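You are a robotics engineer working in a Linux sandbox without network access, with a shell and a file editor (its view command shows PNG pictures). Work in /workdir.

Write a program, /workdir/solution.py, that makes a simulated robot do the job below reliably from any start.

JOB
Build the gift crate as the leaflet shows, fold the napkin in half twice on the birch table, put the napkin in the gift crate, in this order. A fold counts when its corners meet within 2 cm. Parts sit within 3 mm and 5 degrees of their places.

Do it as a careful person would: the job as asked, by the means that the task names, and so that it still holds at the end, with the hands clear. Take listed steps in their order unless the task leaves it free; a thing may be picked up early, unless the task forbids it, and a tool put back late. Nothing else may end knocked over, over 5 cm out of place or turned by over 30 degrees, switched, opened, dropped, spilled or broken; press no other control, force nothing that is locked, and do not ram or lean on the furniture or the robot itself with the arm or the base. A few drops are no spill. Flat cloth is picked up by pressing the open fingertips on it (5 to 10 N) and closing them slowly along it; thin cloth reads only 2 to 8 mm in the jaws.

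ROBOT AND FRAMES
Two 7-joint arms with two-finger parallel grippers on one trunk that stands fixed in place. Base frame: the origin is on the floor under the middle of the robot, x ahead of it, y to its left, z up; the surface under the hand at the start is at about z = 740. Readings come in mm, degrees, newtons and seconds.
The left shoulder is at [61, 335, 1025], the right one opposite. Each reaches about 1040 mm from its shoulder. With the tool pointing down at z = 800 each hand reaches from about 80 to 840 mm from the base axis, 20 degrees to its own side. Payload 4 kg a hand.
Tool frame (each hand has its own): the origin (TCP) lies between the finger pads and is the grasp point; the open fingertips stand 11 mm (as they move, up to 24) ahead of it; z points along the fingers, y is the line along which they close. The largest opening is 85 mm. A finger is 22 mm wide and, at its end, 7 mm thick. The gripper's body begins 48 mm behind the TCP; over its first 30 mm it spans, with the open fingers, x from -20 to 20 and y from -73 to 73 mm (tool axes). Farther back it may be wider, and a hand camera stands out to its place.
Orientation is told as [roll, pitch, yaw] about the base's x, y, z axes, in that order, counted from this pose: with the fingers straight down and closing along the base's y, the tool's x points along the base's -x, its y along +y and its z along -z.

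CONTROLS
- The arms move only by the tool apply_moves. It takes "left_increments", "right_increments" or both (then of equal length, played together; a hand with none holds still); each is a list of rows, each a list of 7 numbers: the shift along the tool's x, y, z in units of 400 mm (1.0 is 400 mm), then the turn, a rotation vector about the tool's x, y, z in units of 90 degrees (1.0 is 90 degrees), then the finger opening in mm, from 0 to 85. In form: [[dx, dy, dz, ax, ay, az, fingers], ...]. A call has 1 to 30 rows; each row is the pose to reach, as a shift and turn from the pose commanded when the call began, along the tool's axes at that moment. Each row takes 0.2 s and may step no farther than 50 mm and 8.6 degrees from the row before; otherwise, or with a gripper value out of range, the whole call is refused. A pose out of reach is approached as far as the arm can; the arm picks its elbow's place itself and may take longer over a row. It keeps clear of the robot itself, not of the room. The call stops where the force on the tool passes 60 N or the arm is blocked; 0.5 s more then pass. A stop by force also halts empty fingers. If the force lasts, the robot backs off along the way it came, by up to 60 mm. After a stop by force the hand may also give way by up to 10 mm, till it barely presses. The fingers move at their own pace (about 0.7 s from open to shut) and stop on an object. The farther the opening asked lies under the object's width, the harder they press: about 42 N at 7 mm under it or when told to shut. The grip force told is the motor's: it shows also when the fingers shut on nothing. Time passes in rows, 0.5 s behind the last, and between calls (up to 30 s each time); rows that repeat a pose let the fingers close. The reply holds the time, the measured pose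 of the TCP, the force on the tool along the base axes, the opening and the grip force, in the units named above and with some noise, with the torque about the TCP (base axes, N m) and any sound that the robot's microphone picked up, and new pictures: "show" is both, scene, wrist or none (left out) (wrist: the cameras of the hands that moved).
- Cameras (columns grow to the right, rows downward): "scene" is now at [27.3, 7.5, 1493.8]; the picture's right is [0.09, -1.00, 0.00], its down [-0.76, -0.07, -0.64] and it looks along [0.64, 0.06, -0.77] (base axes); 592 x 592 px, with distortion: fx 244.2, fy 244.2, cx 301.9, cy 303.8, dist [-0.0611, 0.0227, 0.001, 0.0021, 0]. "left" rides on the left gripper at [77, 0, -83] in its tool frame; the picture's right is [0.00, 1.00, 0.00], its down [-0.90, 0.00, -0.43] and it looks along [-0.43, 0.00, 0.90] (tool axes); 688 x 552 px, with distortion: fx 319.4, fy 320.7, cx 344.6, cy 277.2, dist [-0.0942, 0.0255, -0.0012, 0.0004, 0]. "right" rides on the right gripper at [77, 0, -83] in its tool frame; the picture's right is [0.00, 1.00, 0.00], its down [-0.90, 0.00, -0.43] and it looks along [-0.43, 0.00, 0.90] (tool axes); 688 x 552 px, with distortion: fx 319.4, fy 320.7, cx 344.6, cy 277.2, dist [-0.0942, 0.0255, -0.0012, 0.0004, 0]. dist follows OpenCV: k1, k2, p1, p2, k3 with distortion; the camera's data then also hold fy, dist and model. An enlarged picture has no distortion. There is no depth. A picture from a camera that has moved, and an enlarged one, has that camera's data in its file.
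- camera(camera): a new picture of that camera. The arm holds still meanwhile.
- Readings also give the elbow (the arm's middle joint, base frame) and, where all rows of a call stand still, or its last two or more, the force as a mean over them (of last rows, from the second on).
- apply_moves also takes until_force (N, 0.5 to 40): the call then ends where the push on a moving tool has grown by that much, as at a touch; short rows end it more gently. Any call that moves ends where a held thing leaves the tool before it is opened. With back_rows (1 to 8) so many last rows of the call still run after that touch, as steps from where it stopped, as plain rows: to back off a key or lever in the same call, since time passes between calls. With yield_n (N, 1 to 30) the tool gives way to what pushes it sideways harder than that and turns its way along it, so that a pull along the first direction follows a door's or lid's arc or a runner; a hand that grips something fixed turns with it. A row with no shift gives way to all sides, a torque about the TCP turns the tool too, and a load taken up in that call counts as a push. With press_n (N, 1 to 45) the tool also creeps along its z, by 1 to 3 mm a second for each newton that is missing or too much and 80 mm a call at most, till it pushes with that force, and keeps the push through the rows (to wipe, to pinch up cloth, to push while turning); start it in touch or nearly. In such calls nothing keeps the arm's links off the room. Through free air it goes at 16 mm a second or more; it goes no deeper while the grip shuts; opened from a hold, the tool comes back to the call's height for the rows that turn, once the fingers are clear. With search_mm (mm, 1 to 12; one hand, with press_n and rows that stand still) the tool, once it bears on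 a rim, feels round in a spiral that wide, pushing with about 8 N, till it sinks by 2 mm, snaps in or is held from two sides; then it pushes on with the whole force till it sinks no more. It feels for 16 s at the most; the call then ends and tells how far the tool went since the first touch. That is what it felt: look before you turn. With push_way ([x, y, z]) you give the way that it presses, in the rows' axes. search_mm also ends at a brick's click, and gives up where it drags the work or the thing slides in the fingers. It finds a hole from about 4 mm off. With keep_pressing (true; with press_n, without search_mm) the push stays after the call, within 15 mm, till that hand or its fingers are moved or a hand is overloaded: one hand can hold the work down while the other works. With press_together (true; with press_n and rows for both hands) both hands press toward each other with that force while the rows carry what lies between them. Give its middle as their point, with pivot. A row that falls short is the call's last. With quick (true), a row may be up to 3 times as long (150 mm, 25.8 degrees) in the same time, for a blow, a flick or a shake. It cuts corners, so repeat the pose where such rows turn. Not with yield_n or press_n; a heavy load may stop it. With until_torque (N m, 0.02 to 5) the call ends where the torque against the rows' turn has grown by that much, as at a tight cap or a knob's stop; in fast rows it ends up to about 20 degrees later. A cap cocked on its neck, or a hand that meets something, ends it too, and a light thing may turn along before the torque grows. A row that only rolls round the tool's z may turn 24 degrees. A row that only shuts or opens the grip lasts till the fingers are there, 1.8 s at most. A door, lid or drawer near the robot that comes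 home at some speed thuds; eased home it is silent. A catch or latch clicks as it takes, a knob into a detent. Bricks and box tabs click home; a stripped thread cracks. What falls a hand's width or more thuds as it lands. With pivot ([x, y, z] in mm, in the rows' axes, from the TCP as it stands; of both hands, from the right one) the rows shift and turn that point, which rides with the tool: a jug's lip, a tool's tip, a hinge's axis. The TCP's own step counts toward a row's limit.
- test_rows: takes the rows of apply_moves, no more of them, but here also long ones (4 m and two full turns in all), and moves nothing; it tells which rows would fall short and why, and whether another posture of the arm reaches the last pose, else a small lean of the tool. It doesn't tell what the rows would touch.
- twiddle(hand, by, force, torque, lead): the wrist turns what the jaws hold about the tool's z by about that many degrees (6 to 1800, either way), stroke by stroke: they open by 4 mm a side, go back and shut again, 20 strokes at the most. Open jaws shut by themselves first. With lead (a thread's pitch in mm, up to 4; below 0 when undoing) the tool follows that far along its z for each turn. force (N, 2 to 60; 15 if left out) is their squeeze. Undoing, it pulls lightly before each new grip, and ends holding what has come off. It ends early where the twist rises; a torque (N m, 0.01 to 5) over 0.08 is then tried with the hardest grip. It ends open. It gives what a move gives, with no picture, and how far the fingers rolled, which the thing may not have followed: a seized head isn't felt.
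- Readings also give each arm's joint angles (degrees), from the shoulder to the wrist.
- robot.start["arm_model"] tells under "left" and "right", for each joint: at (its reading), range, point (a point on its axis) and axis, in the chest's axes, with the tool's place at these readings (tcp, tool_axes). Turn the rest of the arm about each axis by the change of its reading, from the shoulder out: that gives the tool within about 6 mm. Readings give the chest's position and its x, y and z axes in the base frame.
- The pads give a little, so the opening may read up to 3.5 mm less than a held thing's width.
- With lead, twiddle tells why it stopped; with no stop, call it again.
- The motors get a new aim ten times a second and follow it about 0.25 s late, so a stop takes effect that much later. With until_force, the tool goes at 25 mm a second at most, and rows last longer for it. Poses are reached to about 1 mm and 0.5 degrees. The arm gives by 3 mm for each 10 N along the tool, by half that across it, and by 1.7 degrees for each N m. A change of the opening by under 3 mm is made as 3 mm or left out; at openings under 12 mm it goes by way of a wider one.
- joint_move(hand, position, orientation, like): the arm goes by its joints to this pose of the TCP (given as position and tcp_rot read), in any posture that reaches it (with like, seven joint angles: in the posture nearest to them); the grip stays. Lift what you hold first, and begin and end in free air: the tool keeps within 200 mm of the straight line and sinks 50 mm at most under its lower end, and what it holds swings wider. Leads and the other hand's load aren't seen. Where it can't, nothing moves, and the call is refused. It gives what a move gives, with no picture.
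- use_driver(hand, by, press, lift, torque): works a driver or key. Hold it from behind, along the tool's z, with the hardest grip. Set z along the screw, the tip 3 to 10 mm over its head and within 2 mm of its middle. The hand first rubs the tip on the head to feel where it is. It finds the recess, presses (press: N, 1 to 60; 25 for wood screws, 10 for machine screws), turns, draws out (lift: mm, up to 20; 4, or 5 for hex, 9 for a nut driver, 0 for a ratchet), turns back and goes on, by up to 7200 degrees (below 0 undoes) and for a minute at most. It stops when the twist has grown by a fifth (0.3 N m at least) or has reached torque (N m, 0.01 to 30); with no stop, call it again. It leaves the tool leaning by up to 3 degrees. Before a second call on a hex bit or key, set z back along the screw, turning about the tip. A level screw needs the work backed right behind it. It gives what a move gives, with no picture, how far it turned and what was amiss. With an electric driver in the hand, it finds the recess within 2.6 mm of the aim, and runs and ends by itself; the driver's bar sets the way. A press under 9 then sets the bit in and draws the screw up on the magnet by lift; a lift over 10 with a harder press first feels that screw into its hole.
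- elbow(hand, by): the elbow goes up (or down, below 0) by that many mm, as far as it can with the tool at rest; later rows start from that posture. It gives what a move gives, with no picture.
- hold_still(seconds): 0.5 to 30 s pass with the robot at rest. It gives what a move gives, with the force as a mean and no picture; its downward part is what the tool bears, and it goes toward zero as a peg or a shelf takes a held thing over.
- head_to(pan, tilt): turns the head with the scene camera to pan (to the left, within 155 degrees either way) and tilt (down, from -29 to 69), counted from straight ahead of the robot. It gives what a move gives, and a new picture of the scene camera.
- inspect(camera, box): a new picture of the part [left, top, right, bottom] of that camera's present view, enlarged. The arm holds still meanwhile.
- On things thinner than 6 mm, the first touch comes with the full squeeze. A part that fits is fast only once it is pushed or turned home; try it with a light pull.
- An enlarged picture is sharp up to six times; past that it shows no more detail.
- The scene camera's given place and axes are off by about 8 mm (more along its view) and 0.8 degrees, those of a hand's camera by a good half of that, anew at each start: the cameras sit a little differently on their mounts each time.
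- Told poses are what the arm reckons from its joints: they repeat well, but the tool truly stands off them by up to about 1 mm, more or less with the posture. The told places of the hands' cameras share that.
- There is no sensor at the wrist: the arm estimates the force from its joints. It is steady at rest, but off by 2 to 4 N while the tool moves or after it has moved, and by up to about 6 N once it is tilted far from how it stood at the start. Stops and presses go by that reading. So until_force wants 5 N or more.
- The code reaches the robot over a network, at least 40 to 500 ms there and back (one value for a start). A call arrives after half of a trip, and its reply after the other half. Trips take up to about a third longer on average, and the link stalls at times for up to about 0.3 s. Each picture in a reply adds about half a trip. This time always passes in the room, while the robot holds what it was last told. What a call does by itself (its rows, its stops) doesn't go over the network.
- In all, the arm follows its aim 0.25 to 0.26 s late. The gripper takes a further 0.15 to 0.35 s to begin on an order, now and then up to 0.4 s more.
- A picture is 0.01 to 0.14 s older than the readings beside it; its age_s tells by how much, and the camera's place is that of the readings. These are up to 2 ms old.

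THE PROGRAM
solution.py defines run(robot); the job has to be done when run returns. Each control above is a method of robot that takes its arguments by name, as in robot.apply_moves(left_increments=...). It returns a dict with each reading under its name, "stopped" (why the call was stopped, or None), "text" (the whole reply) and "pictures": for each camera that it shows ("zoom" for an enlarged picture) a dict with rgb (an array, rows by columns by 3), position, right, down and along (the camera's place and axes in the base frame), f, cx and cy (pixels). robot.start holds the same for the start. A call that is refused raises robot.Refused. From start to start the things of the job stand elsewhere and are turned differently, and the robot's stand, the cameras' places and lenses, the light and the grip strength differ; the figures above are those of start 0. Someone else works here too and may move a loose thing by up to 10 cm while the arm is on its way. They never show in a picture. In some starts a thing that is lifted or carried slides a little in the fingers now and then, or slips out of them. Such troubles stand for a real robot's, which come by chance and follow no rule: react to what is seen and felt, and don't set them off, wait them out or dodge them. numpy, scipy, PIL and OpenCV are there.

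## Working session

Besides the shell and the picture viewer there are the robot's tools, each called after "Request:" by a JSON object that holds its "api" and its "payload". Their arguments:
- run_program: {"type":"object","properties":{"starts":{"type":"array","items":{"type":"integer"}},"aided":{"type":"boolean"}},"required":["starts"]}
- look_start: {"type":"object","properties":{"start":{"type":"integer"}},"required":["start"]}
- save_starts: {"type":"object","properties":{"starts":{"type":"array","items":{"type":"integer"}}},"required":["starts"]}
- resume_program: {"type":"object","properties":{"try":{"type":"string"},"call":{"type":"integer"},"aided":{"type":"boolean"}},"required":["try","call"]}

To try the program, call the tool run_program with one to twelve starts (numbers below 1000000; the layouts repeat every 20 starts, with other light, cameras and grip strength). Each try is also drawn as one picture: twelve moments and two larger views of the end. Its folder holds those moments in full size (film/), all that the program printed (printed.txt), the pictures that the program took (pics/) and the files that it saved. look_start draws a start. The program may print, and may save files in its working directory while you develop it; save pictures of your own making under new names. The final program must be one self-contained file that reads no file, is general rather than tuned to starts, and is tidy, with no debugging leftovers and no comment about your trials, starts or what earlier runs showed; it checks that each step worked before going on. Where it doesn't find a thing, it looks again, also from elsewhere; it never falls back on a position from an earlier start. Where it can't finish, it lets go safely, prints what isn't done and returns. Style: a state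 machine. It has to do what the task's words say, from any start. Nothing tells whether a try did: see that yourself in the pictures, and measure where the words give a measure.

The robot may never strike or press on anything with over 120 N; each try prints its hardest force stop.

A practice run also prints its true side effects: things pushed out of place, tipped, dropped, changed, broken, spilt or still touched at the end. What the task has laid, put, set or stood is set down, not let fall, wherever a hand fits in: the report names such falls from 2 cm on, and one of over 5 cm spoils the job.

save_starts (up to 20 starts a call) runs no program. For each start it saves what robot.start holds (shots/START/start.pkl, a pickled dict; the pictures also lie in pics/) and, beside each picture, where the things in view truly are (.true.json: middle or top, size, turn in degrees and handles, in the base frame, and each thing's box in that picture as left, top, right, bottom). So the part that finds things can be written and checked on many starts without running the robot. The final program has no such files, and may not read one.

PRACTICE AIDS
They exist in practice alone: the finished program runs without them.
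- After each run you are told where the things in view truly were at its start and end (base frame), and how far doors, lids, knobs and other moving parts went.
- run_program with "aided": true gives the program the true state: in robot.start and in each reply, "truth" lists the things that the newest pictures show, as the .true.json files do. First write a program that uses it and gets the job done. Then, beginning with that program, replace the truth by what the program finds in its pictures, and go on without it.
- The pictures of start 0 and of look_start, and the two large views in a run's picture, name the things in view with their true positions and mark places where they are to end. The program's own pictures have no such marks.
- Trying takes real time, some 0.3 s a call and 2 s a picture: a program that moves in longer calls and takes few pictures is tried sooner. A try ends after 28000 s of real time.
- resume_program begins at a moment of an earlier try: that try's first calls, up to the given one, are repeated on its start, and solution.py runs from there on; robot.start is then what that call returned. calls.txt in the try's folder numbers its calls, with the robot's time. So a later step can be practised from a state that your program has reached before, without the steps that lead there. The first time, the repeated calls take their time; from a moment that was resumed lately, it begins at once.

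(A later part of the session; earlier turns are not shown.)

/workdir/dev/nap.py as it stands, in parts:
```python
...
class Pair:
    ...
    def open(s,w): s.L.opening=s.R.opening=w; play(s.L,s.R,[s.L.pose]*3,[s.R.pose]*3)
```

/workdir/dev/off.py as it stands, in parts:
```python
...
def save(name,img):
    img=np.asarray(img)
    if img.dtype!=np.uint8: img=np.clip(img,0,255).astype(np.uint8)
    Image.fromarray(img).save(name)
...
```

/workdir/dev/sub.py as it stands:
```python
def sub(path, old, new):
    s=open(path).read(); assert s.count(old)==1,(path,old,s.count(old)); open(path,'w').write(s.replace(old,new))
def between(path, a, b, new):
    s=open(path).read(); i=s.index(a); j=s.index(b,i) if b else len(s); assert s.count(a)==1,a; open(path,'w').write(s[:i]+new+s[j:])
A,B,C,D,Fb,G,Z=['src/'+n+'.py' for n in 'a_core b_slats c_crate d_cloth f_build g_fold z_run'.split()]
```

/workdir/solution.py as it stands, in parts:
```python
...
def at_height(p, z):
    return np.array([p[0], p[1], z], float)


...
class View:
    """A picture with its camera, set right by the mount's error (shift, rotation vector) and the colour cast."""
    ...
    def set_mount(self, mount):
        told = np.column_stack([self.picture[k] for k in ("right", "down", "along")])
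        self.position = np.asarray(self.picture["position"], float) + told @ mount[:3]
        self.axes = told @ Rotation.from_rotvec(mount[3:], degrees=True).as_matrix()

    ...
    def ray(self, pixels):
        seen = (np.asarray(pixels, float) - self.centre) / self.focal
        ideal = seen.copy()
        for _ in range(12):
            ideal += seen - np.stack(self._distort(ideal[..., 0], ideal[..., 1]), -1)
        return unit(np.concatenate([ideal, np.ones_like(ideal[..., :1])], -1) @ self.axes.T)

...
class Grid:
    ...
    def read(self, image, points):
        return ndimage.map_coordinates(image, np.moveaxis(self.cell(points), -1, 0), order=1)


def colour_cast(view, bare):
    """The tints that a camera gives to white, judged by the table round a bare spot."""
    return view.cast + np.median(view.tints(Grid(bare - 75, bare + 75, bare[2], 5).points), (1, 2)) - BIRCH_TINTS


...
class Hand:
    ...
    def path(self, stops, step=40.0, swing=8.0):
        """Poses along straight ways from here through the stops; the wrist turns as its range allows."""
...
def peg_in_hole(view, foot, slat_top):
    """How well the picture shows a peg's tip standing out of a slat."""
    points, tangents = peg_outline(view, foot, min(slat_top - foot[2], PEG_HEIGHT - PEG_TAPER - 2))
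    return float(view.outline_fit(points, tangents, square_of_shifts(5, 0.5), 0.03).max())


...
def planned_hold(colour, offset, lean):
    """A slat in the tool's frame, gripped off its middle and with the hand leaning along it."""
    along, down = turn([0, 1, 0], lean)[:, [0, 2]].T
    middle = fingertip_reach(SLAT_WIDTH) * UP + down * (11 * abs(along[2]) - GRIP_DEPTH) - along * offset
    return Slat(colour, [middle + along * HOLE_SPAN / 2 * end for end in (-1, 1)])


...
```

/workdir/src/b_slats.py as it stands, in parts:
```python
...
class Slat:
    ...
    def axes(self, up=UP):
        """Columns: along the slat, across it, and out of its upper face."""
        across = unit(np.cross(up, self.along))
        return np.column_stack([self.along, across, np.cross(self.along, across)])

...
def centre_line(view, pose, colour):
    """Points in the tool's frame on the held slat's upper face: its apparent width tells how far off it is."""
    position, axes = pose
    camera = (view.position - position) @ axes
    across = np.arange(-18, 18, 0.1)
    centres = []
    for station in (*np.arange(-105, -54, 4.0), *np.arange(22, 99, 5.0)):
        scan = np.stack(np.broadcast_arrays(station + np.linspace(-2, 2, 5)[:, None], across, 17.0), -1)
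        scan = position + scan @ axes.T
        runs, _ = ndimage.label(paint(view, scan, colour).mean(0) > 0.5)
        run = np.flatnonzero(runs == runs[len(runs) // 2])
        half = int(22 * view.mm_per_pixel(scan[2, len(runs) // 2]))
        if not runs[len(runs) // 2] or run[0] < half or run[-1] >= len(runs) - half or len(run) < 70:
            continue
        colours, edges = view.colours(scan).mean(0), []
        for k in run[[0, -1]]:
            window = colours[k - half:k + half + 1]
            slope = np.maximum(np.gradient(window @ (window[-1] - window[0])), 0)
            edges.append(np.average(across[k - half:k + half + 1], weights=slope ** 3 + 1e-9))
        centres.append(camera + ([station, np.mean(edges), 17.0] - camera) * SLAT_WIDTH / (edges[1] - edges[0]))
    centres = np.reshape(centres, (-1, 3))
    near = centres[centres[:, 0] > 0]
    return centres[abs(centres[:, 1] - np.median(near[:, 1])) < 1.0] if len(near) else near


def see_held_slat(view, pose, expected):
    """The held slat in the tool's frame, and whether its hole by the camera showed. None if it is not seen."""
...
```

```bash
cd /workdir; cat > /tmp/t2.py <<'F'
import json,sys,numpy as np
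sys.path.insert(0,'/workdir')
from PIL import Image
import solution as S
a=np.arcsin(0.43)
CT=np.column_stack([[0,1,0],[-np.cos(a),0,-np.sin(a)],[-np.sin(a),0,np.cos(a)]])
def view(f,cast=np.zeros(2)):
    p=json.load(open(f[:-3]+'json')); p['rgb']=np.asarray(Image.open(f).convert('RGB')); return S.View(p,cast=cast)
D='runs/148_start3012/pics/%03d_right.png'
cast=S.colour_cast(view(D%6),np.array([410,205,740.]))
rng=np.random.default_rng(0)
for n in (80,149,157):
    v=view(D%n,cast); ax=v.axes@CT.T; P=(v.position-ax@[77,0,-83],ax); o=[]
    for k in range(14):
        v.set_mount(rng.normal(size=6)*[2,2,2,.3,.3,.3])
        r=S.see_held_slat(v,P,S.planned_hold('purple',S.GRIP_OFFSET,0)); o.append(r and (round(float(r[0].along[2]),3),int(r[1])))
    print(n,o)
    v.set_mount(np.zeros(6))
    px={80:(341.5,88.5),149:(341.5,83.5),157:(344,81.5)}[n]
    r=v.ray(np.array(px)); tip=v.position+r*(800-v.position[2])/r[2]
    print('  in_hole off-aim',[round(S.peg_in_hole(v,S.at_height(tip,751)+[0,d,0],798),2) for d in (-3,-2.5,-2,-1.5,1.5,2,2.5,3)])
F
echo OLD; python3 /tmp/t2.py
python3 - <<'F'
exec(open('dev/sub.py').read())
sub('src/b_slats.py', """    return centres[abs(centres[:, 1] - np.median(near[:, 1])) < 1.0] if len(near) else near
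""", """    if len(near) >= 8:      # seen against another slat, the far end looks too wide and so too high
        line = stats.theilslopes(near[:, 2], near[:, 0], method="joint")
        centres = centres[abs(centres[:, 2] - line.intercept - line.slope * centres[:, 0]) < 12]
    return centres[abs(centres[:, 1] - np.median(near[:, 1])) < 1.0] if len(near) else near
""")
F
python3 dev/strip.py; diff solution.py keep/clean_148.py; echo NEW; python3 /tmp/t2.py
```

```text
OLD
80 [(0.047, 1), (0.057, 1), (0.061, 1), (0.051, 1), (0.061, 1), (0.045, 1), (-0.076, 1), (0.04, 1), (0.055, 1), (0.06, 1), (0.063, 1), (0.062, 1), (0.032, 1), (0.047, 1)]
  in_hole off-aim [0.14, 0.28, 0.27, 0.26, 0.27, 0.17, 0.13, 0.18]
149 [(0.0, 1), (0.0, 1), (0.0, 1), (0.0, 1), (0.0, 1), (0.089, 1), (0.0, 1), (0.0, 1), (0.0, 1), (0.0, 1), (0.0, 1), (0.0, 1), (0.001, 1), (0.003, 1)]
  in_hole off-aim [0.24, 0.31, 0.36, 0.51, 0.5, 0.29, 0.23, 0.14]
157 [(0.007, 1), (0.0, 1), (0.003, 1), (0.0, 1), (0.009, 1), (0.0, 1), (0.0, 1), (0.0, 1), (0.0, 1), (0.0, 1), (0.0, 1), (0.0, 1), (0.006, 1), (0.0, 1)]
  in_hole off-aim [0.39, 0.4, 0.4, 0.44, 0.59, 0.41, 0.24, 0.14]
unused local find_stand fit
attrs never read []
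consts once ['INTER_LINEAR', 'BORDER_REPLICATE', 'MORPH_ELLIPSE', 'MORPH_CLOSE', 'RETR_EXTERNAL', 'CHAIN_APPROX_NONE', 'CC_STAT_AREA']
undefined set()
2080 lines; longest [118, 118, 118, 118, 118, 119, 119, 119, 119, 120, 120, 120]
614,616d613
<     if len(near) >= 8:      # seen against another slat, the far end looks too wide and so too high
<         line = stats.theilslopes(near[:, 2], near[:, 0], method="joint")
<         centres = centres[abs(centres[:, 2] - line.intercept - line.slope * centres[:, 0]) < 12]
NEW
80 [(-0.075, 1), (-0.067, 1), (-0.069, 1), (-0.082, 1), (-0.069, 1), (-0.076, 1), (-0.077, 1), (-0.07, 1), (-0.064, 1), (-0.078, 1), (-0.07, 1), (-0.06, 1), (-0.062, 1), (-0.068, 1)]
  in_hole off-aim [0.14, 0.28, 0.27, 0.26, 0.27, 0.17, 0.13, 0.18]
149 [(0.0, 1), (0.0, 1), (0.0, 1), (0.0, 1), (0.0, 1), (0.0, 1), (0.0, 1), (0.0, 1), (0.0, 1), (0.0, 1), (0.0, 1), (0.0, 1), (0.0, 1), (0.0, 1)]
  in_hole off-aim [0.24, 0.31, 0.36, 0.51, 0.5, 0.29, 0.23, 0.14]
157 [(0.0, 1), (0.0, 1), (0.0, 1), (0.0, 1), (0.0, 1), (0.0, 1), (0.0, 1), (0.0, 1), (-0.005, 1), (0.0, 1), (0.0, 1), (0.0, 1), (0.0, 1), (0.0, 1)]
  in_hole off-aim [0.39, 0.4, 0.4, 0.44, 0.59, 0.41, 0.24, 0.14]
```

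```bash
cd /workdir; sed -n 1100,1132p solution.py; cat > /tmp/t3.py <<'F'
import json,sys,numpy as np,importlib.util
from PIL import Image
def load(p):
    s=importlib.util.spec_from_file_location('m',p); m=importlib.util.module_from_spec(s); s.loader.exec_module(m); return m
a=np.arcsin(0.43)
CT=np.column_stack([[0,1,0],[-np.cos(a),0,-np.sin(a)],[-np.sin(a),0,np.cos(a)]])
D='runs/148_start3012/pics/%03d_right.png'
for name in ('keep/clean_148.py','solution.py'):
    S=load(name)
    def view(f,cast=np.zeros(2)):
        p=json.load(open(f[:-3]+'json')); p['rgb']=np.asarray(Image.open(f).convert('RGB')); return S.View(p,cast=cast)
    cast=S.colour_cast(view(D%6),np.array([410,205,740.]))
    print(name,cast)
    rng=np.random.default_rng(0)
    for n in (145,149,152,157):
        v=view(D%n,cast); ax=v.axes@CT.T; P=(v.position-ax@[77,0,-83],ax); o=[]
        for k in range(40):
            v.set_mount(rng.normal(size=6)*[3,3,4,.5,.5,.5])
            r=S.see_held_slat(v,P,S.planned_hold('purple',S.GRIP_OFFSET,0))
            o.append(9 if not r else 5 if not r[1] else r[0].along[2])
        o=np.array(o); print(n,'none',(o==9).sum(),'no hole',(o==5).sum(),'tilt>0.045',((abs(o)>.045)&(o<2)).sum())
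F
python3 /tmp/t3.py
```

```text
    def get_to_know(self):
        """Finds the slats, sets the hand's camera right by their holes, and finds the leaflet."""
        work, views = self.work, []
        self.loose = []
        self.hand.cast = colour_cast(self.look_from(STATIONS[-1]), np.array([410, 205, work.table_z]))
        for station in STATIONS:
            views.append(self.look_from(station))
            self.note_slats(views[-1])
            if len(views) >= 2 and len(self.loose) >= 6:
                stand, fit = find_stand(views, work.table_z)
                if fit > 0.5:
                    break
        else:
            raise Trouble("the slats or the leaflet were not found")
        work.stand = stand
        middle = np.median([slat.middle for slat in self.loose], 0)
        for yaw, lean, shift in ((-90, 20, (20, 40, 125)), (-130, -22, (30, 0, 175)), (-180, 0, (0, 0, 145)),
                                 (-20, 0, (0, 0, 165)), (-90, 0, (20, 20, 145))):
            self.travel((middle + shift, tool_axes(yaw, lean)))
            views.append(self.hand.look())
        mount, holes = calibrate(views[-5:], self.loose)
        if len(holes) < 8:
            return self.get_to_know
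        self.hand.mount = mount
        work.table_z = float(np.median(holes[:, 2])) - SLAT_HEIGHT - BOARD_HEIGHT
        self.loose = []
        for view in views[:-5]:
            view.set_mount(mount)
            self.note_slats(view)
        work.stand, _ = find_stand(views[:-5], work.table_z)
        work.locate_crate(self.hand, 0, -90, views[1:2])
        return self.choose_slat

keep/clean_148.py [ 0.08076012 -0.12459539]
145 none 0 no hole 0 tilt>0.045 0
149 none 1 no hole 0 tilt>0.045 4
152 none 1 no hole 0 tilt>0.045 0
157 none 1 no hole 0 tilt>0.045 7
solution.py [ 0.08076012 -0.12459539]
145 none 0 no hole 0 tilt>0.045 0
149 none 1 no hole 0 tilt>0.045 0
152 none 1 no hole 0 tilt>0.045 0
157 none 1 no hole 0 tilt>0.045 0
```

```bash
cd /workdir; cp solution.py keep/clean_149.py; cp -r src keep/src_149; grep -c "dbg\|truth" solution.py
```

```text
0
```

Request:
{"api": "run_program", "payload": {"starts": [3012,4004,4005,4006,4007,4008,4009,4010,4012,4016,4019], "aided": false}}

```text
start 3012: the program ran to its end; ended at 778 s after 463 calls; force stops 0; side effects: none; picture: runs/149_start3012/film.png
truly, at the start (base frame, mm): gift crate middle [473.0, -202.0, 770.0], turned -87.0 degrees; purple slat middle [287.0, -407.0, 752.0], turned -96.0 degrees; purple slat middle [334.0, -470.0, 752.0], turned -90.0 degrees; orange slat middle [762.0, -470.0, 744.0], turned 105.0 degrees; orange slat middle [547.0, -470.0, 752.0], turned -90.0 degrees; purple slat middle [369.0, -472.0, 752.0], turned -90.0 degrees; purple slat middle [405.0, -468.0, 752.0], turned -90.0 degrees; orange slat middle [582.0, -472.0, 752.0], turned -90.0 degrees; orange slat middle [618.0, -468.0, 752.0], turned -90.0 degrees; purple slat middle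 [440.0, -470.0, 752.0], turned -90.0 degrees; purple slat middle [476.0, -472.0, 752.0], turned -90.0 degrees; napkin middle [661.0, 291.0, 759.0], its own corners [[573.0, 373.0, 745.0], [594.0, 192.0, 756.0], [748.0, 205.0, 745.0], [732.0, 386.0, 745.0]], 30% lying open; birch table top [548.0, -50.0, 740.0], turned -90.0 degrees; gift crate top [473.0, -202.0, 751.0], turned -87.0 degrees; slat board middle [458.0, -470.0, 744.0], turned -90.0 degrees; crate leaflet middle [723.0, -96.0, 873.0], turned -92.0 degrees
truly, at the end (base frame, mm): gift crate middle [475.0, -203.0, 770.0], turned -87.0 degrees; purple slat middle [371.0, -209.0, 791.0], turned -87.0 degrees; purple slat middle [579.0, -196.0, 791.0], turned -87.0 degrees; orange slat middle [481.0, -307.0, 782.0], turned 3.0 degrees; orange slat middle [468.0, -100.0, 764.0], turned -177.0 degrees; purple slat middle [371.0, -209.0, 773.0], turned -87.0 degrees; purple slat middle [579.0, -197.0, 773.0], turned -87.0 degrees; orange slat middle [481.0, -307.0, 764.0], turned -177.0 degrees; orange slat middle [468.0, -99.0, 782.0], turned -177.0 degrees; purple slat middle [371.0, -209.0, 755.0], turned -87.0 degrees; purple slat middle [579.0, -197.0, 755.0], turned -87.0 degrees; napkin middle [480.0, -199.0, 755.0], its own corners [[550.0, -114.0, 753.0], [553.0, -116.0, 754.0], [545.0, -120.0, 759.0], [545.0, -116.0, 752.0]], 26% lying open; birch table top [548.0, -50.0, 740.0], turned -90.0 degrees; gift crate top [475.0, -203.0, 751.0], turned -87.0 degrees; crate leaflet middle [723.0, -96.0, 873.0], turned -92.0 degrees; slat board middle [458.0, -470.0, 744.0], turned -90.0 degrees
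The crate is built and the folded napkin lies in it.

start 4004: the program ran to its end; ended at 737 s after 481 calls; force stops 0; side effects: none; picture: runs/149_start4004/film.png
truly, at the start (base frame, mm): gift crate middle [381.0, -111.0, 770.0], turned -106.0 degrees; purple slat middle [248.0, -418.0, 752.0], turned -90.0 degrees; purple slat middle [284.0, -420.0, 752.0], turned -90.0 degrees; orange slat middle [461.0, -418.0, 752.0], turned -90.0 degrees; orange slat middle [497.0, -420.0, 752.0], turned -90.0 degrees; purple slat middle [319.0, -422.0, 752.0], turned -90.0 degrees; purple slat middle [355.0, -418.0, 752.0], turned -90.0 degrees; orange slat middle [532.0, -422.0, 752.0], turned -90.0 degrees; orange slat middle [673.0, -349.0, 749.0], turned -20.0 degrees; purple slat middle [390.0, -420.0, 752.0], turned -90.0 degrees; purple slat middle [426.0, -422.0, 752.0], turned -90.0 degrees; napkin middle [589.0, 286.0, 759.0], its own corners [[514.0, 380.0, 745.0], [508.0, 198.0, 756.0], [662.0, 189.0, 745.0], [674.0, 370.0, 745.0]], 30% lying open; birch table top [498.0, 0.0, 740.0], turned -90.0 degrees; gift crate top [381.0, -111.0, 751.0], turned -106.0 degrees; crate leaflet middle [676.0, -49.0, 873.0], turned -89.0 degrees; slat board middle [408.0, -420.0, 744.0], turned -90.0 degrees
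truly, at the end (base frame, mm): gift crate middle [382.0, -111.0, 770.0], turned -106.0 degrees; purple slat middle [248.0, -418.0, 752.0], turned -90.0 degrees; purple slat middle [284.0, -420.0, 752.0], turned -90.0 degrees; orange slat middle [410.0, -11.0, 764.0], turned 164.0 degrees; orange slat middle [353.0, -212.0, 764.0], turned 164.0 degrees; purple slat middle [282.0, -83.0, 773.0], turned -106.0 degrees; purple slat middle [482.0, -140.0, 773.0], turned -106.0 degrees; orange slat middle [409.0, -12.0, 782.0], turned 164.0 degrees; orange slat middle [679.0, -319.0, 749.0], turned -9.0 degrees; purple slat middle [482.0, -140.0, 755.0], turned -106.0 degrees; purple slat middle [282.0, -83.0, 755.0], turned -106.0 degrees; napkin middle [589.0, 286.0, 759.0], its own corners [[514.0, 380.0, 745.0], [508.0, 198.0, 756.0], [662.0, 189.0, 745.0], [674.0, 370.0, 745.0]], 30% lying open; birch table top [498.0, 0.0, 740.0], turned -90.0 degrees; gift crate top [382.0, -111.0, 751.0], turned -106.0 degrees; slat board middle [408.0, -420.0, 744.0], turned -90.0 degrees; napkin tray middle [591.0, 285.0, 748.0], turned -91.0 degrees
Not finished: choose_slat keeps failing; 7 of 10 slats are in place.

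start 4005: the program ran to its end; ended at 1302 s after 677 calls; force stops 0; side effects: none; picture: runs/149_start4005/film.png
truly, at the start (base frame, mm): gift crate middle [404.0, -109.0, 770.0], turned -85.0 degrees; purple slat middle [240.0, -425.0, 752.0], turned -89.0 degrees; purple slat middle [276.0, -426.0, 752.0], turned -89.0 degrees; orange slat middle [453.0, -419.0, 752.0], turned -89.0 degrees; orange slat middle [514.0, -470.0, 752.0], turned -94.0 degrees; purple slat middle [312.0, -427.0, 752.0], turned -89.0 degrees; purple slat middle [347.0, -422.0, 752.0], turned -89.0 degrees; orange slat middle [696.0, -446.0, 744.0], turned -106.0 degrees; orange slat middle [560.0, -417.0, 752.0], turned -89.0 degrees; purple slat middle [382.0, -423.0, 752.0], turned -89.0 degrees; purple slat middle [418.0, -424.0, 752.0], turned -89.0 degrees; napkin middle [629.0, 319.0, 759.0], its own corners [[518.0, 365.0, 745.0], [600.0, 203.0, 756.0], [740.0, 269.0, 745.0], [662.0, 433.0, 745.0]], 30% lying open; birch table top [498.0, 0.0, 740.0], turned -90.0 degrees; gift crate top [404.0, -109.0, 751.0], turned -85.0 degrees; crate leaflet middle [654.0, -57.0, 873.0], turned -88.0 degrees; slat board middle [400.0, -423.0, 744.0], turned -89.0 degrees
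truly, at the end (base frame, mm): gift crate middle [405.0, -109.0, 770.0], turned -85.0 degrees; purple slat middle [301.0, -118.0, 791.0], turned 95.0 degrees; purple slat middle [509.0, -100.0, 791.0], turned 95.0 degrees; orange slat middle [395.0, -5.0, 764.0], turned -174.0 degrees; orange slat middle [415.0, -212.0, 764.0], turned -175.0 degrees; purple slat middle [301.0, -119.0, 773.0], turned -85.0 degrees; purple slat middle [508.0, -99.0, 773.0], turned -85.0 degrees; orange slat middle [415.0, -213.0, 782.0], turned -175.0 degrees; orange slat middle [394.0, -5.0, 782.0], turned -175.0 degrees; purple slat middle [301.0, -118.0, 755.0], turned -84.0 degrees; purple slat middle [508.0, -99.0, 755.0], turned -85.0 degrees; napkin middle [424.0, -109.0, 767.0], its own corners [[485.0, -3.0, 755.0], [473.0, -21.0, 779.0], [311.0, -142.0, 752.0], [475.0, -5.0, 752.0]], 25% lying open; birch table top [498.0, 0.0, 740.0], turned -90.0 degrees; gift crate top [405.0, -109.0, 751.0], turned -85.0 degrees; crate leaflet middle [654.0, -57.0, 873.0], turned -88.0 degrees; slat board middle [400.0, -423.0, 744.0], turned -89.0 degrees
The crate is built and the folded napkin lies in it.

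start 4006: the program ran to its end; ended at 1013 s after 494 calls; force stops 0; side effects: none; picture: runs/149_start4006/film.png
truly, at the start (base frame, mm): gift crate middle [388.0, -170.0, 770.0], turned -110.0 degrees; purple slat middle [224.0, -502.0, 744.0], turned 88.0 degrees; purple slat middle [284.0, -470.0, 752.0], turned -90.0 degrees; orange slat middle [461.0, -468.0, 752.0], turned -90.0 degrees; orange slat middle [497.0, -470.0, 752.0], turned -90.0 degrees; purple slat middle [319.0, -472.0, 752.0], turned -90.0 degrees; purple slat middle [355.0, -468.0, 752.0], turned -90.0 degrees; orange slat middle [532.0, -472.0, 752.0], turned -90.0 degrees; orange slat middle [700.0, -472.0, 744.0], turned 117.0 degrees; purple slat middle [390.0, -470.0, 752.0], turned -90.0 degrees; purple slat middle [426.0, -472.0, 752.0], turned -90.0 degrees; napkin middle [656.0, 243.0, 759.0], its own corners [[577.0, 334.0, 745.0], [578.0, 152.0, 756.0], [732.0, 149.0, 745.0], [737.0, 330.0, 745.0]], 30% lying open; birch table top [498.0, -50.0, 740.0], turned -90.0 degrees; gift crate top [388.0, -170.0, 751.0], turned -110.0 degrees; slat board middle [408.0, -470.0, 744.0], turned -90.0 degrees; crate leaflet middle [677.0, -93.0, 873.0], turned -89.0 degrees
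truly, at the end (base frame, mm): gift crate middle [388.0, -170.0, 770.0], turned -110.0 degrees; purple slat middle [290.0, -136.0, 791.0], turned -109.0 degrees; purple slat middle [486.0, -206.0, 791.0], turned -110.0 degrees; orange slat middle [423.0, -72.0, 764.0], turned 160.0 degrees; orange slat middle [354.0, -268.0, 764.0], turned 160.0 degrees; purple slat middle [486.0, -204.0, 773.0], turned -110.0 degrees; purple slat middle [290.0, -135.0, 773.0], turned -109.0 degrees; orange slat middle [422.0, -72.0, 782.0], turned 160.0 degrees; orange slat middle [353.0, -268.0, 782.0], turned -19.0 degrees; purple slat middle [486.0, -205.0, 755.0], turned -110.0 degrees; purple slat middle [290.0, -136.0, 755.0], turned -110.0 degrees; napkin middle [391.0, -168.0, 754.0], its own corners [[491.0, -118.0, 753.0], [492.0, -121.0, 754.0], [483.0, -120.0, 759.0], [484.0, -119.0, 752.0]], 27% lying open; birch table top [498.0, -50.0, 740.0], turned -90.0 degrees; gift crate top [388.0, -170.0, 751.0], turned -110.0 degrees; slat board middle [408.0, -470.0, 744.0], turned -90.0 degrees; crate leaflet middle [677.0, -93.0, 873.0], turned -89.0 degrees
The crate is built and the folded napkin lies in it.

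start 4007: the program ran to its end; ended at 909 s after 442 calls; force stops 0; side effects: none; picture: runs/149_start4007/film.png
truly, at the start (base frame, mm): gift crate middle [413.0, -169.0, 770.0], turned -100.0 degrees; purple slat middle [248.0, -468.0, 752.0], turned -90.0 degrees; purple slat middle [284.0, -470.0, 752.0], turned -90.0 degrees; orange slat middle [461.0, -468.0, 752.0], turned -90.0 degrees; orange slat middle [497.0, -470.0, 752.0], turned -90.0 degrees; purple slat middle [324.0, -441.0, 752.0], turned 91.0 degrees; purple slat middle [355.0, -468.0, 752.0], turned -90.0 degrees; orange slat middle [698.0, -494.0, 744.0], turned 104.0 degrees; orange slat middle [541.0, -529.0, 752.0], turned 93.0 degrees; purple slat middle [390.0, -470.0, 752.0], turned -90.0 degrees; purple slat middle [426.0, -472.0, 752.0], turned -90.0 degrees; napkin middle [675.0, 279.0, 759.0], its own corners [[600.0, 372.0, 745.0], [594.0, 191.0, 756.0], [748.0, 181.0, 745.0], [759.0, 362.0, 745.0]], 30% lying open; birch table top [498.0, -50.0, 740.0], turned -90.0 degrees; gift crate top [413.0, -169.0, 751.0], turned -100.0 degrees; slat board middle [408.0, -470.0, 744.0], turned -90.0 degrees; crate leaflet middle [667.0, -97.0, 873.0], turned -91.0 degrees
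truly, at the end (base frame, mm): gift crate middle [412.0, -169.0, 770.0], turned -100.0 degrees; purple slat middle [311.0, -151.0, 791.0], turned 80.0 degrees; purple slat middle [515.0, -187.0, 791.0], turned -100.0 degrees; orange slat middle [430.0, -67.0, 764.0], turned 170.0 degrees; orange slat middle [395.0, -272.0, 764.0], turned 170.0 degrees; purple slat middle [311.0, -152.0, 773.0], turned 80.0 degrees; purple slat middle [515.0, -187.0, 773.0], turned -100.0 degrees; orange slat middle [395.0, -271.0, 782.0], turned -10.0 degrees; orange slat middle [431.0, -67.0, 782.0], turned -10.0 degrees; purple slat middle [310.0, -151.0, 755.0], turned -100.0 degrees; purple slat middle [515.0, -187.0, 755.0], turned -100.0 degrees; napkin middle [414.0, -162.0, 755.0], its own corners [[506.0, -99.0, 753.0], [506.0, -102.0, 754.0], [495.0, -101.0, 761.0], [498.0, -98.0, 752.0]], 26% lying open; birch table top [498.0, -50.0, 740.0], turned -90.0 degrees; gift crate top [412.0, -169.0, 751.0], turned -100.0 degrees; crate leaflet middle [667.0, -97.0, 873.0], turned -91.0 degrees; slat board middle [408.0, -470.0, 744.0], turned -90.0 degrees
The crate is built and the folded napkin lies in it.

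start 4008: the program ran to its end; ended at 976 s after 485 calls; force stops 0; side effects: none; picture: runs/149_start4008/film.png
truly, at the start (base frame, mm): gift crate middle [404.0, -46.0, 770.0], turned -92.0 degrees; purple slat middle [237.0, -272.0, 752.0], turned 94.0 degrees; purple slat middle [284.0, -320.0, 752.0], turned -90.0 degrees; orange slat middle [461.0, -318.0, 752.0], turned -90.0 degrees; orange slat middle [497.0, -320.0, 752.0], turned -90.0 degrees; purple slat middle [319.0, -322.0, 752.0], turned -90.0 degrees; purple slat middle [355.0, -318.0, 752.0], turned -90.0 degrees; orange slat middle [532.0, -322.0, 752.0], turned -90.0 degrees; orange slat middle [707.0, -320.0, 744.0], turned -62.0 degrees; purple slat middle [390.0, -320.0, 752.0], turned -90.0 degrees; purple slat middle [426.0, -322.0, 752.0], turned -90.0 degrees; napkin middle [657.0, 411.0, 759.0], its own corners [[565.0, 490.0, 745.0], [593.0, 310.0, 756.0], [746.0, 329.0, 745.0], [724.0, 509.0, 745.0]], 30% lying open; birch table top [498.0, 100.0, 740.0], turned -90.0 degrees; gift crate top [404.0, -46.0, 751.0], turned -92.0 degrees; crate leaflet middle [666.0, 60.0, 873.0], turned -91.0 degrees; slat board middle [408.0, -320.0, 744.0], turned -90.0 degrees
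truly, at the end (base frame, mm): gift crate middle [405.0, -47.0, 770.0], turned -92.0 degrees; purple slat middle [301.0, -42.0, 791.0], turned -93.0 degrees; purple slat middle [509.0, -52.0, 791.0], turned 88.0 degrees; orange slat middle [409.0, 57.0, 764.0], turned 178.0 degrees; orange slat middle [401.0, -150.0, 764.0], turned 178.0 degrees; purple slat middle [508.0, -51.0, 773.0], turned -92.0 degrees; purple slat middle [300.0, -43.0, 773.0], turned -93.0 degrees; orange slat middle [409.0, 57.0, 782.0], turned 177.0 degrees; orange slat middle [401.0, -150.0, 782.0], turned 178.0 degrees; purple slat middle [509.0, -52.0, 755.0], turned -92.0 degrees; purple slat middle [301.0, -43.0, 755.0], turned -93.0 degrees; napkin middle [409.0, -41.0, 754.0], its own corners [[487.0, 35.0, 753.0], [489.0, 36.0, 754.0], [480.0, 33.0, 760.0], [484.0, 35.0, 752.0]], 26% lying open; birch table top [498.0, 100.0, 740.0], turned -90.0 degrees; gift crate top [405.0, -47.0, 751.0], turned -92.0 degrees; crate leaflet middle [666.0, 60.0, 873.0], turned -91.0 degrees; slat board middle [408.0, -320.0, 744.0], turned -90.0 degrees
The crate is built and the folded napkin lies in it.

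start 4009: the program ran to its end; ended at 727 s after 456 calls; force stops 0; side effects: none; picture: runs/149_start4009/film.png
truly, at the start (base frame, mm): gift crate middle [464.0, -179.0, 770.0], turned -96.0 degrees; purple slat middle [292.0, -474.0, 752.0], turned -88.0 degrees; purple slat middle [327.0, -475.0, 752.0], turned -88.0 degrees; orange slat middle [504.0, -467.0, 752.0], turned -88.0 degrees; orange slat middle [540.0, -468.0, 752.0], turned -88.0 degrees; purple slat middle [363.0, -476.0, 752.0], turned -88.0 degrees; purple slat middle [398.0, -471.0, 752.0], turned -88.0 degrees; orange slat middle [576.0, -469.0, 752.0], turned -88.0 degrees; orange slat middle [742.0, -466.0, 744.0], turned -65.0 degrees; purple slat middle [434.0, -471.0, 752.0], turned -88.0 degrees; purple slat middle [469.0, -472.0, 752.0], turned -88.0 degrees; napkin middle [674.0, 353.0, 759.0], its own corners [[627.0, 463.0, 745.0], [572.0, 290.0, 756.0], [718.0, 239.0, 745.0], [778.0, 410.0, 745.0]], 30% lying open; birch table top [548.0, -50.0, 740.0], turned -90.0 degrees; gift crate top [464.0, -179.0, 751.0], turned -96.0 degrees; slat board middle [451.0, -471.0, 744.0], turned -88.0 degrees; crate leaflet middle [718.0, -94.0, 873.0], turned -90.0 degrees
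truly, at the end (base frame, mm): gift crate middle [464.0, -179.0, 770.0], turned -96.0 degrees; purple slat middle [360.0, -169.0, 791.0], turned -95.0 degrees; purple slat middle [568.0, -189.0, 791.0], turned -95.0 degrees; orange slat middle [473.0, -75.0, 764.0], turned 175.0 degrees; orange slat middle [454.0, -282.0, 764.0], turned 174.0 degrees; purple slat middle [361.0, -168.0, 773.0], turned -96.0 degrees; purple slat middle [568.0, -189.0, 773.0], turned -95.0 degrees; orange slat middle [474.0, -75.0, 782.0], turned 174.0 degrees; orange slat middle [454.0, -283.0, 782.0], turned 174.0 degrees; purple slat middle [567.0, -189.0, 755.0], turned -95.0 degrees; purple slat middle [360.0, -168.0, 755.0], turned -95.0 degrees; napkin middle [468.0, -172.0, 754.0], its own corners [[551.0, -99.0, 753.0], [557.0, -105.0, 754.0], [546.0, -106.0, 759.0], [547.0, -100.0, 752.0]], 26% lying open; birch table top [548.0, -50.0, 740.0], turned -90.0 degrees; gift crate top [464.0, -179.0, 751.0], turned -96.0 degrees; crate leaflet middle [718.0, -94.0, 873.0], turned -90.0 degrees; slat board middle [451.0, -471.0, 744.0], turned -88.0 degrees
The crate is built and the folded napkin lies in it.

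start 4010: the program ran to its end; ended at 967 s after 560 calls; force stops 0; side effects: none; picture: runs/149_start4010/film.png
truly, at the start (base frame, mm): gift crate middle [420.0, -177.0, 770.0], turned -98.0 degrees; purple slat middle [248.0, -468.0, 752.0], turned -90.0 degrees; purple slat middle [284.0, -470.0, 752.0], turned -90.0 degrees; orange slat middle [461.0, -468.0, 752.0], turned -90.0 degrees; orange slat middle [497.0, -470.0, 752.0], turned -90.0 degrees; purple slat middle [319.0, -472.0, 752.0], turned -90.0 degrees; purple slat middle [355.0, -468.0, 752.0], turned -90.0 degrees; orange slat middle [532.0, -472.0, 752.0], turned -90.0 degrees; orange slat middle [664.0, -395.0, 749.0], turned -158.0 degrees; purple slat middle [390.0, -470.0, 752.0], turned -90.0 degrees; purple slat middle [426.0, -472.0, 752.0], turned -90.0 degrees; napkin middle [659.0, 278.0, 759.0], its own corners [[610.0, 387.0, 745.0], [558.0, 213.0, 756.0], [705.0, 165.0, 745.0], [762.0, 337.0, 745.0]], 30% lying open; birch table top [498.0, -50.0, 740.0], turned -90.0 degrees; gift crate top [420.0, -177.0, 751.0], turned -98.0 degrees; crate leaflet middle [675.0, -98.0, 873.0], turned -89.0 degrees; slat board middle [408.0, -470.0, 744.0], turned -90.0 degrees
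truly, at the end (base frame, mm): gift crate middle [420.0, -177.0, 770.0], turned -98.0 degrees; purple slat middle [317.0, -162.0, 791.0], turned -98.0 degrees; purple slat middle [524.0, -191.0, 791.0], turned -98.0 degrees; orange slat middle [435.0, -74.0, 764.0], turned 172.0 degrees; orange slat middle [407.0, -280.0, 764.0], turned 172.0 degrees; purple slat middle [318.0, -162.0, 773.0], turned -98.0 degrees; purple slat middle [523.0, -191.0, 773.0], turned -98.0 degrees; orange slat middle [435.0, -73.0, 782.0], turned 172.0 degrees; orange slat middle [406.0, -279.0, 782.0], turned 172.0 degrees; purple slat middle [318.0, -163.0, 755.0], turned -98.0 degrees; purple slat middle [523.0, -190.0, 755.0], turned -98.0 degrees; napkin middle [427.0, -173.0, 756.0], its own corners [[511.0, -105.0, 755.0], [513.0, -106.0, 756.0], [501.0, -107.0, 755.0], [502.0, -105.0, 752.0]], 24% lying open; birch table top [498.0, -50.0, 740.0], turned -90.0 degrees; gift crate top [420.0, -177.0, 751.0], turned -98.0 degrees; crate leaflet middle [675.0, -98.0, 873.0], turned -89.0 degrees; slat board middle [408.0, -470.0, 744.0], turned -90.0 degrees
The crate is built and the folded napkin lies in it.

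start 4012: the program ran to its end; ended at 810 s after 457 calls; force stops 0; side effects: none; picture: runs/149_start4012/film.png
truly, at the start (base frame, mm): gift crate middle [473.0, -202.0, 770.0], turned -87.0 degrees; purple slat middle [287.0, -407.0, 752.0], turned -96.0 degrees; purple slat middle [334.0, -470.0, 752.0], turned -90.0 degrees; orange slat middle [762.0, -470.0, 744.0], turned 105.0 degrees; orange slat middle [547.0, -470.0, 752.0], turned -90.0 degrees; purple slat middle [369.0, -472.0, 752.0], turned -90.0 degrees; purple slat middle [405.0, -468.0, 752.0], turned -90.0 degrees; orange slat middle [582.0, -472.0, 752.0], turned -90.0 degrees; orange slat middle [618.0, -468.0, 752.0], turned -90.0 degrees; purple slat middle [440.0, -470.0, 752.0], turned -90.0 degrees; purple slat middle [476.0, -472.0, 752.0], turned -90.0 degrees; napkin middle [661.0, 291.0, 759.0], its own corners [[573.0, 373.0, 745.0], [594.0, 192.0, 756.0], [748.0, 205.0, 745.0], [732.0, 386.0, 745.0]], 30% lying open; birch table top [548.0, -50.0, 740.0], turned -90.0 degrees; gift crate top [473.0, -202.0, 751.0], turned -87.0 degrees; slat board middle [458.0, -470.0, 744.0], turned -90.0 degrees; crate leaflet middle [723.0, -96.0, 873.0], turned -92.0 degrees
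truly, at the end (base frame, mm): gift crate middle [474.0, -202.0, 770.0], turned -87.0 degrees; purple slat middle [370.0, -207.0, 791.0], turned -87.0 degrees; purple slat middle [578.0, -197.0, 791.0], turned -87.0 degrees; orange slat middle [478.0, -305.0, 782.0], turned 3.0 degrees; orange slat middle [469.0, -98.0, 764.0], turned -177.0 degrees; purple slat middle [370.0, -207.0, 773.0], turned -87.0 degrees; purple slat middle [577.0, -197.0, 773.0], turned -87.0 degrees; orange slat middle [478.0, -306.0, 764.0], turned -178.0 degrees; orange slat middle [469.0, -98.0, 782.0], turned -177.0 degrees; purple slat middle [578.0, -197.0, 755.0], turned -87.0 degrees; purple slat middle [370.0, -207.0, 755.0], turned -87.0 degrees; napkin middle [478.0, -195.0, 754.0], its own corners [[551.0, -110.0, 752.0], [554.0, -114.0, 753.0], [544.0, -123.0, 760.0], [542.0, -112.0, 752.0]], 26% lying open; birch table top [548.0, -50.0, 740.0], turned -90.0 degrees; gift crate top [474.0, -202.0, 751.0], turned -87.0 degrees; crate leaflet middle [723.0, -96.0, 873.0], turned -92.0 degrees; slat board middle [458.0, -470.0, 744.0], turned -90.0 degrees
The crate is built and the folded napkin lies in it.

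start 4016: the program ran to its end; ended at 763 s after 476 calls; force stops 0; side effects: none; picture: runs/149_start4016/film.png
truly, at the start (base frame, mm): gift crate middle [396.0, -196.0, 770.0], turned -86.0 degrees; purple slat middle [248.0, -468.0, 752.0], turned -90.0 degrees; purple slat middle [284.0, -470.0, 752.0], turned -90.0 degrees; orange slat middle [461.0, -468.0, 752.0], turned -90.0 degrees; orange slat middle [497.0, -470.0, 752.0], turned -90.0 degrees; purple slat middle [319.0, -472.0, 752.0], turned -90.0 degrees; purple slat middle [355.0, -468.0, 752.0], turned -90.0 degrees; orange slat middle [532.0, -472.0, 752.0], turned -90.0 degrees; orange slat middle [643.0, -469.0, 749.0], turned 128.0 degrees; purple slat middle [390.0, -470.0, 752.0], turned -90.0 degrees; purple slat middle [426.0, -472.0, 752.0], turned -90.0 degrees; napkin middle [638.0, 325.0, 759.0], its own corners [[566.0, 421.0, 745.0], [554.0, 240.0, 756.0], [708.0, 225.0, 745.0], [725.0, 406.0, 745.0]], 30% lying open; birch table top [498.0, -50.0, 740.0], turned -90.0 degrees; gift crate top [396.0, -196.0, 751.0], turned -86.0 degrees; crate leaflet middle [657.0, -97.0, 873.0], turned -94.0 degrees; slat board middle [408.0, -470.0, 744.0], turned -90.0 degrees
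truly, at the end (base frame, mm): gift crate middle [397.0, -196.0, 770.0], turned -85.0 degrees; purple slat middle [294.0, -205.0, 791.0], turned 95.0 degrees; purple slat middle [500.0, -187.0, 791.0], turned -85.0 degrees; orange slat middle [387.0, -92.0, 764.0], turned -175.0 degrees; orange slat middle [405.0, -300.0, 764.0], turned -175.0 degrees; purple slat middle [294.0, -204.0, 773.0], turned -85.0 degrees; purple slat middle [500.0, -187.0, 773.0], turned -85.0 degrees; orange slat middle [388.0, -92.0, 782.0], turned -175.0 degrees; orange slat middle [406.0, -299.0, 782.0], turned 5.0 degrees; purple slat middle [501.0, -186.0, 755.0], turned -85.0 degrees; purple slat middle [293.0, -205.0, 755.0], turned -85.0 degrees; napkin middle [399.0, -189.0, 754.0], its own corners [[473.0, -106.0, 753.0], [473.0, -108.0, 754.0], [464.0, -111.0, 758.0], [466.0, -107.0, 752.0]], 27% lying open; birch table top [498.0, -50.0, 740.0], turned -90.0 degrees; gift crate top [397.0, -196.0, 751.0], turned -85.0 degrees; crate leaflet middle [657.0, -97.0, 873.0], turned -94.0 degrees; slat board middle [408.0, -470.0, 744.0], turned -90.0 degrees
Not finished: a slat has not stayed in its place; the napkin is in the crate.

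start 4019: the program ran to its end; ended at 910 s after 483 calls; force stops 0; side effects: none; picture: runs/149_start4019/film.png
truly, at the start (base frame, mm): gift crate middle [451.0, -59.0, 770.0], turned -77.0 degrees; purple slat middle [298.0, -368.0, 752.0], turned -90.0 degrees; purple slat middle [334.0, -370.0, 752.0], turned -90.0 degrees; orange slat middle [511.0, -368.0, 752.0], turned -90.0 degrees; orange slat middle [547.0, -370.0, 752.0], turned -90.0 degrees; purple slat middle [369.0, -372.0, 752.0], turned -90.0 degrees; purple slat middle [405.0, -368.0, 752.0], turned -90.0 degrees; orange slat middle [739.0, -351.0, 744.0], turned 67.0 degrees; orange slat middle [602.0, -467.0, 752.0], turned 78.0 degrees; purple slat middle [440.0, -370.0, 752.0], turned -90.0 degrees; purple slat middle [476.0, -372.0, 752.0], turned -90.0 degrees; napkin middle [723.0, 342.0, 759.0], its own corners [[662.0, 445.0, 745.0], [630.0, 266.0, 756.0], [782.0, 235.0, 745.0], [818.0, 413.0, 745.0]], 30% lying open; birch table top [548.0, 50.0, 740.0], turned -90.0 degrees; gift crate top [451.0, -59.0, 751.0], turned -77.0 degrees; crate leaflet middle [713.0, -3.0, 873.0], turned -87.0 degrees; slat board middle [458.0, -370.0, 744.0], turned -90.0 degrees
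truly, at the end (base frame, mm): gift crate middle [452.0, -61.0, 770.0], turned -77.0 degrees; purple slat middle [350.0, -85.0, 791.0], turned 103.0 degrees; purple slat middle [553.0, -37.0, 791.0], turned -77.0 degrees; orange slat middle [428.0, 40.0, 764.0], turned -167.0 degrees; orange slat middle [477.0, -162.0, 764.0], turned -167.0 degrees; purple slat middle [351.0, -85.0, 773.0], turned -77.0 degrees; purple slat middle [554.0, -37.0, 773.0], turned -77.0 degrees; orange slat middle [477.0, -162.0, 782.0], turned 13.0 degrees; orange slat middle [428.0, 40.0, 782.0], turned 14.0 degrees; purple slat middle [554.0, -37.0, 755.0], turned -77.0 degrees; purple slat middle [351.0, -85.0, 755.0], turned -77.0 degrees; napkin middle [454.0, -56.0, 754.0], its own corners [[511.0, 37.0, 753.0], [516.0, 38.0, 755.0], [505.0, 34.0, 760.0], [506.0, 34.0, 752.0]], 26% lying open; birch table top [548.0, 50.0, 740.0], turned -90.0 degrees; gift crate top [452.0, -61.0, 751.0], turned -77.0 degrees; crate leaflet middle [713.0, -3.0, 873.0], turned -87.0 degrees; slat board middle [458.0, -370.0, 744.0], turned -90.0 degrees
The crate is built and the folded napkin lies in it.
```

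```bash
cd /workdir; for d in runs/149_start*; do echo $d $(stat -c %y $d/calls.txt | cut -c12-19) $(stat -c %y $d/pics/000_scene.png | cut -c12-19); done; python3 - <<'F'
from PIL import Image
W=Image.new('RGB',(1920,1000))
for i,s in enumerate((4004,4005,4016)):
    im=Image.open(f'runs/149_start{s}/film.png').convert('RGB')
    W.paste(im.crop((100,600,540,1000)).resize((550,500)),(i*640,0)); W.paste(im.crop((700,600,1220,1000)).resize((640,492)),(i*640,500))
W.save('/tmp/m3.png')
F
cmp solution.py keep/clean_149.py && echo same
```

```text
runs/149_start3012 00:00:00 00:00:00
runs/149_start4004 00:00:00 00:00:00
runs/149_start4005 00:00:00 00:00:00
runs/149_start4006 00:00:00 00:00:00
runs/149_start4007 00:00:00 00:00:00
runs/149_start4008 00:00:00 00:00:00
runs/149_start4009 00:00:00 00:00:00
runs/149_start4010 00:00:00 00:00:00
runs/149_start4012 00:00:00 00:00:00
runs/149_start4016 00:00:00 00:00:00
runs/149_start4019 00:00:00 00:00:00
same
```

View /tmp/m3.png

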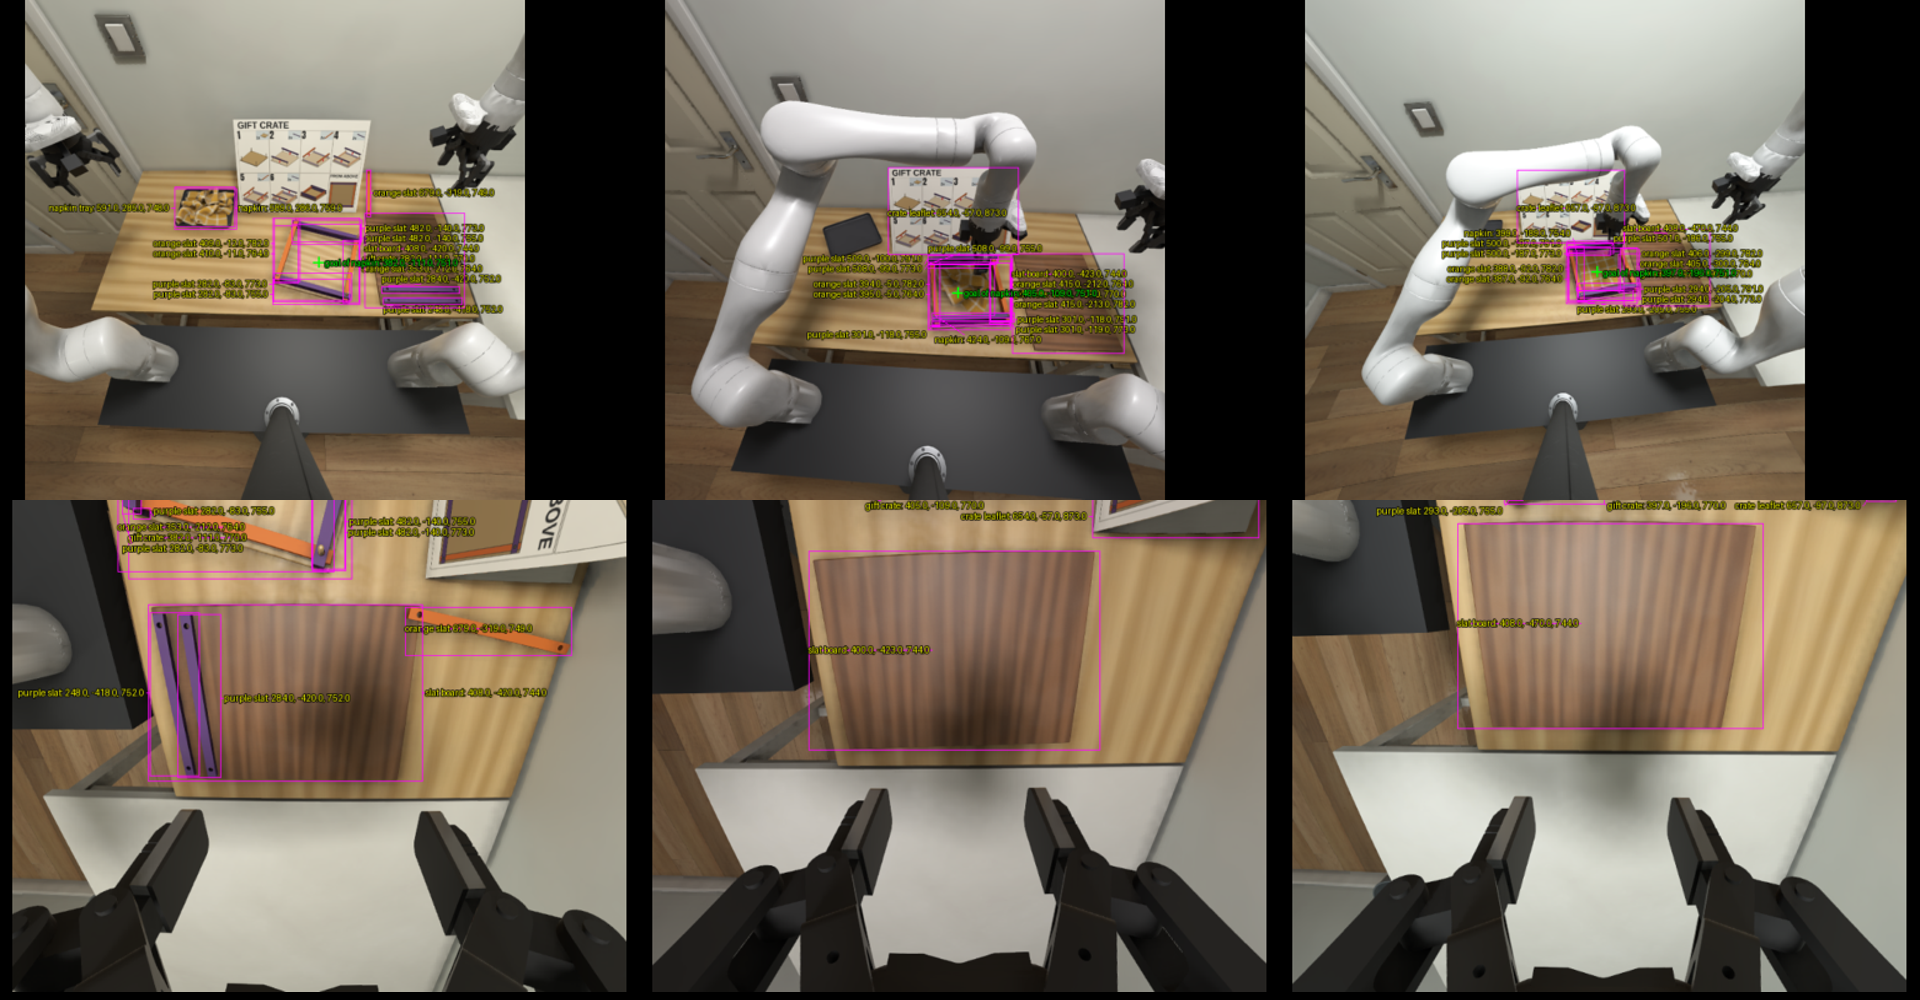

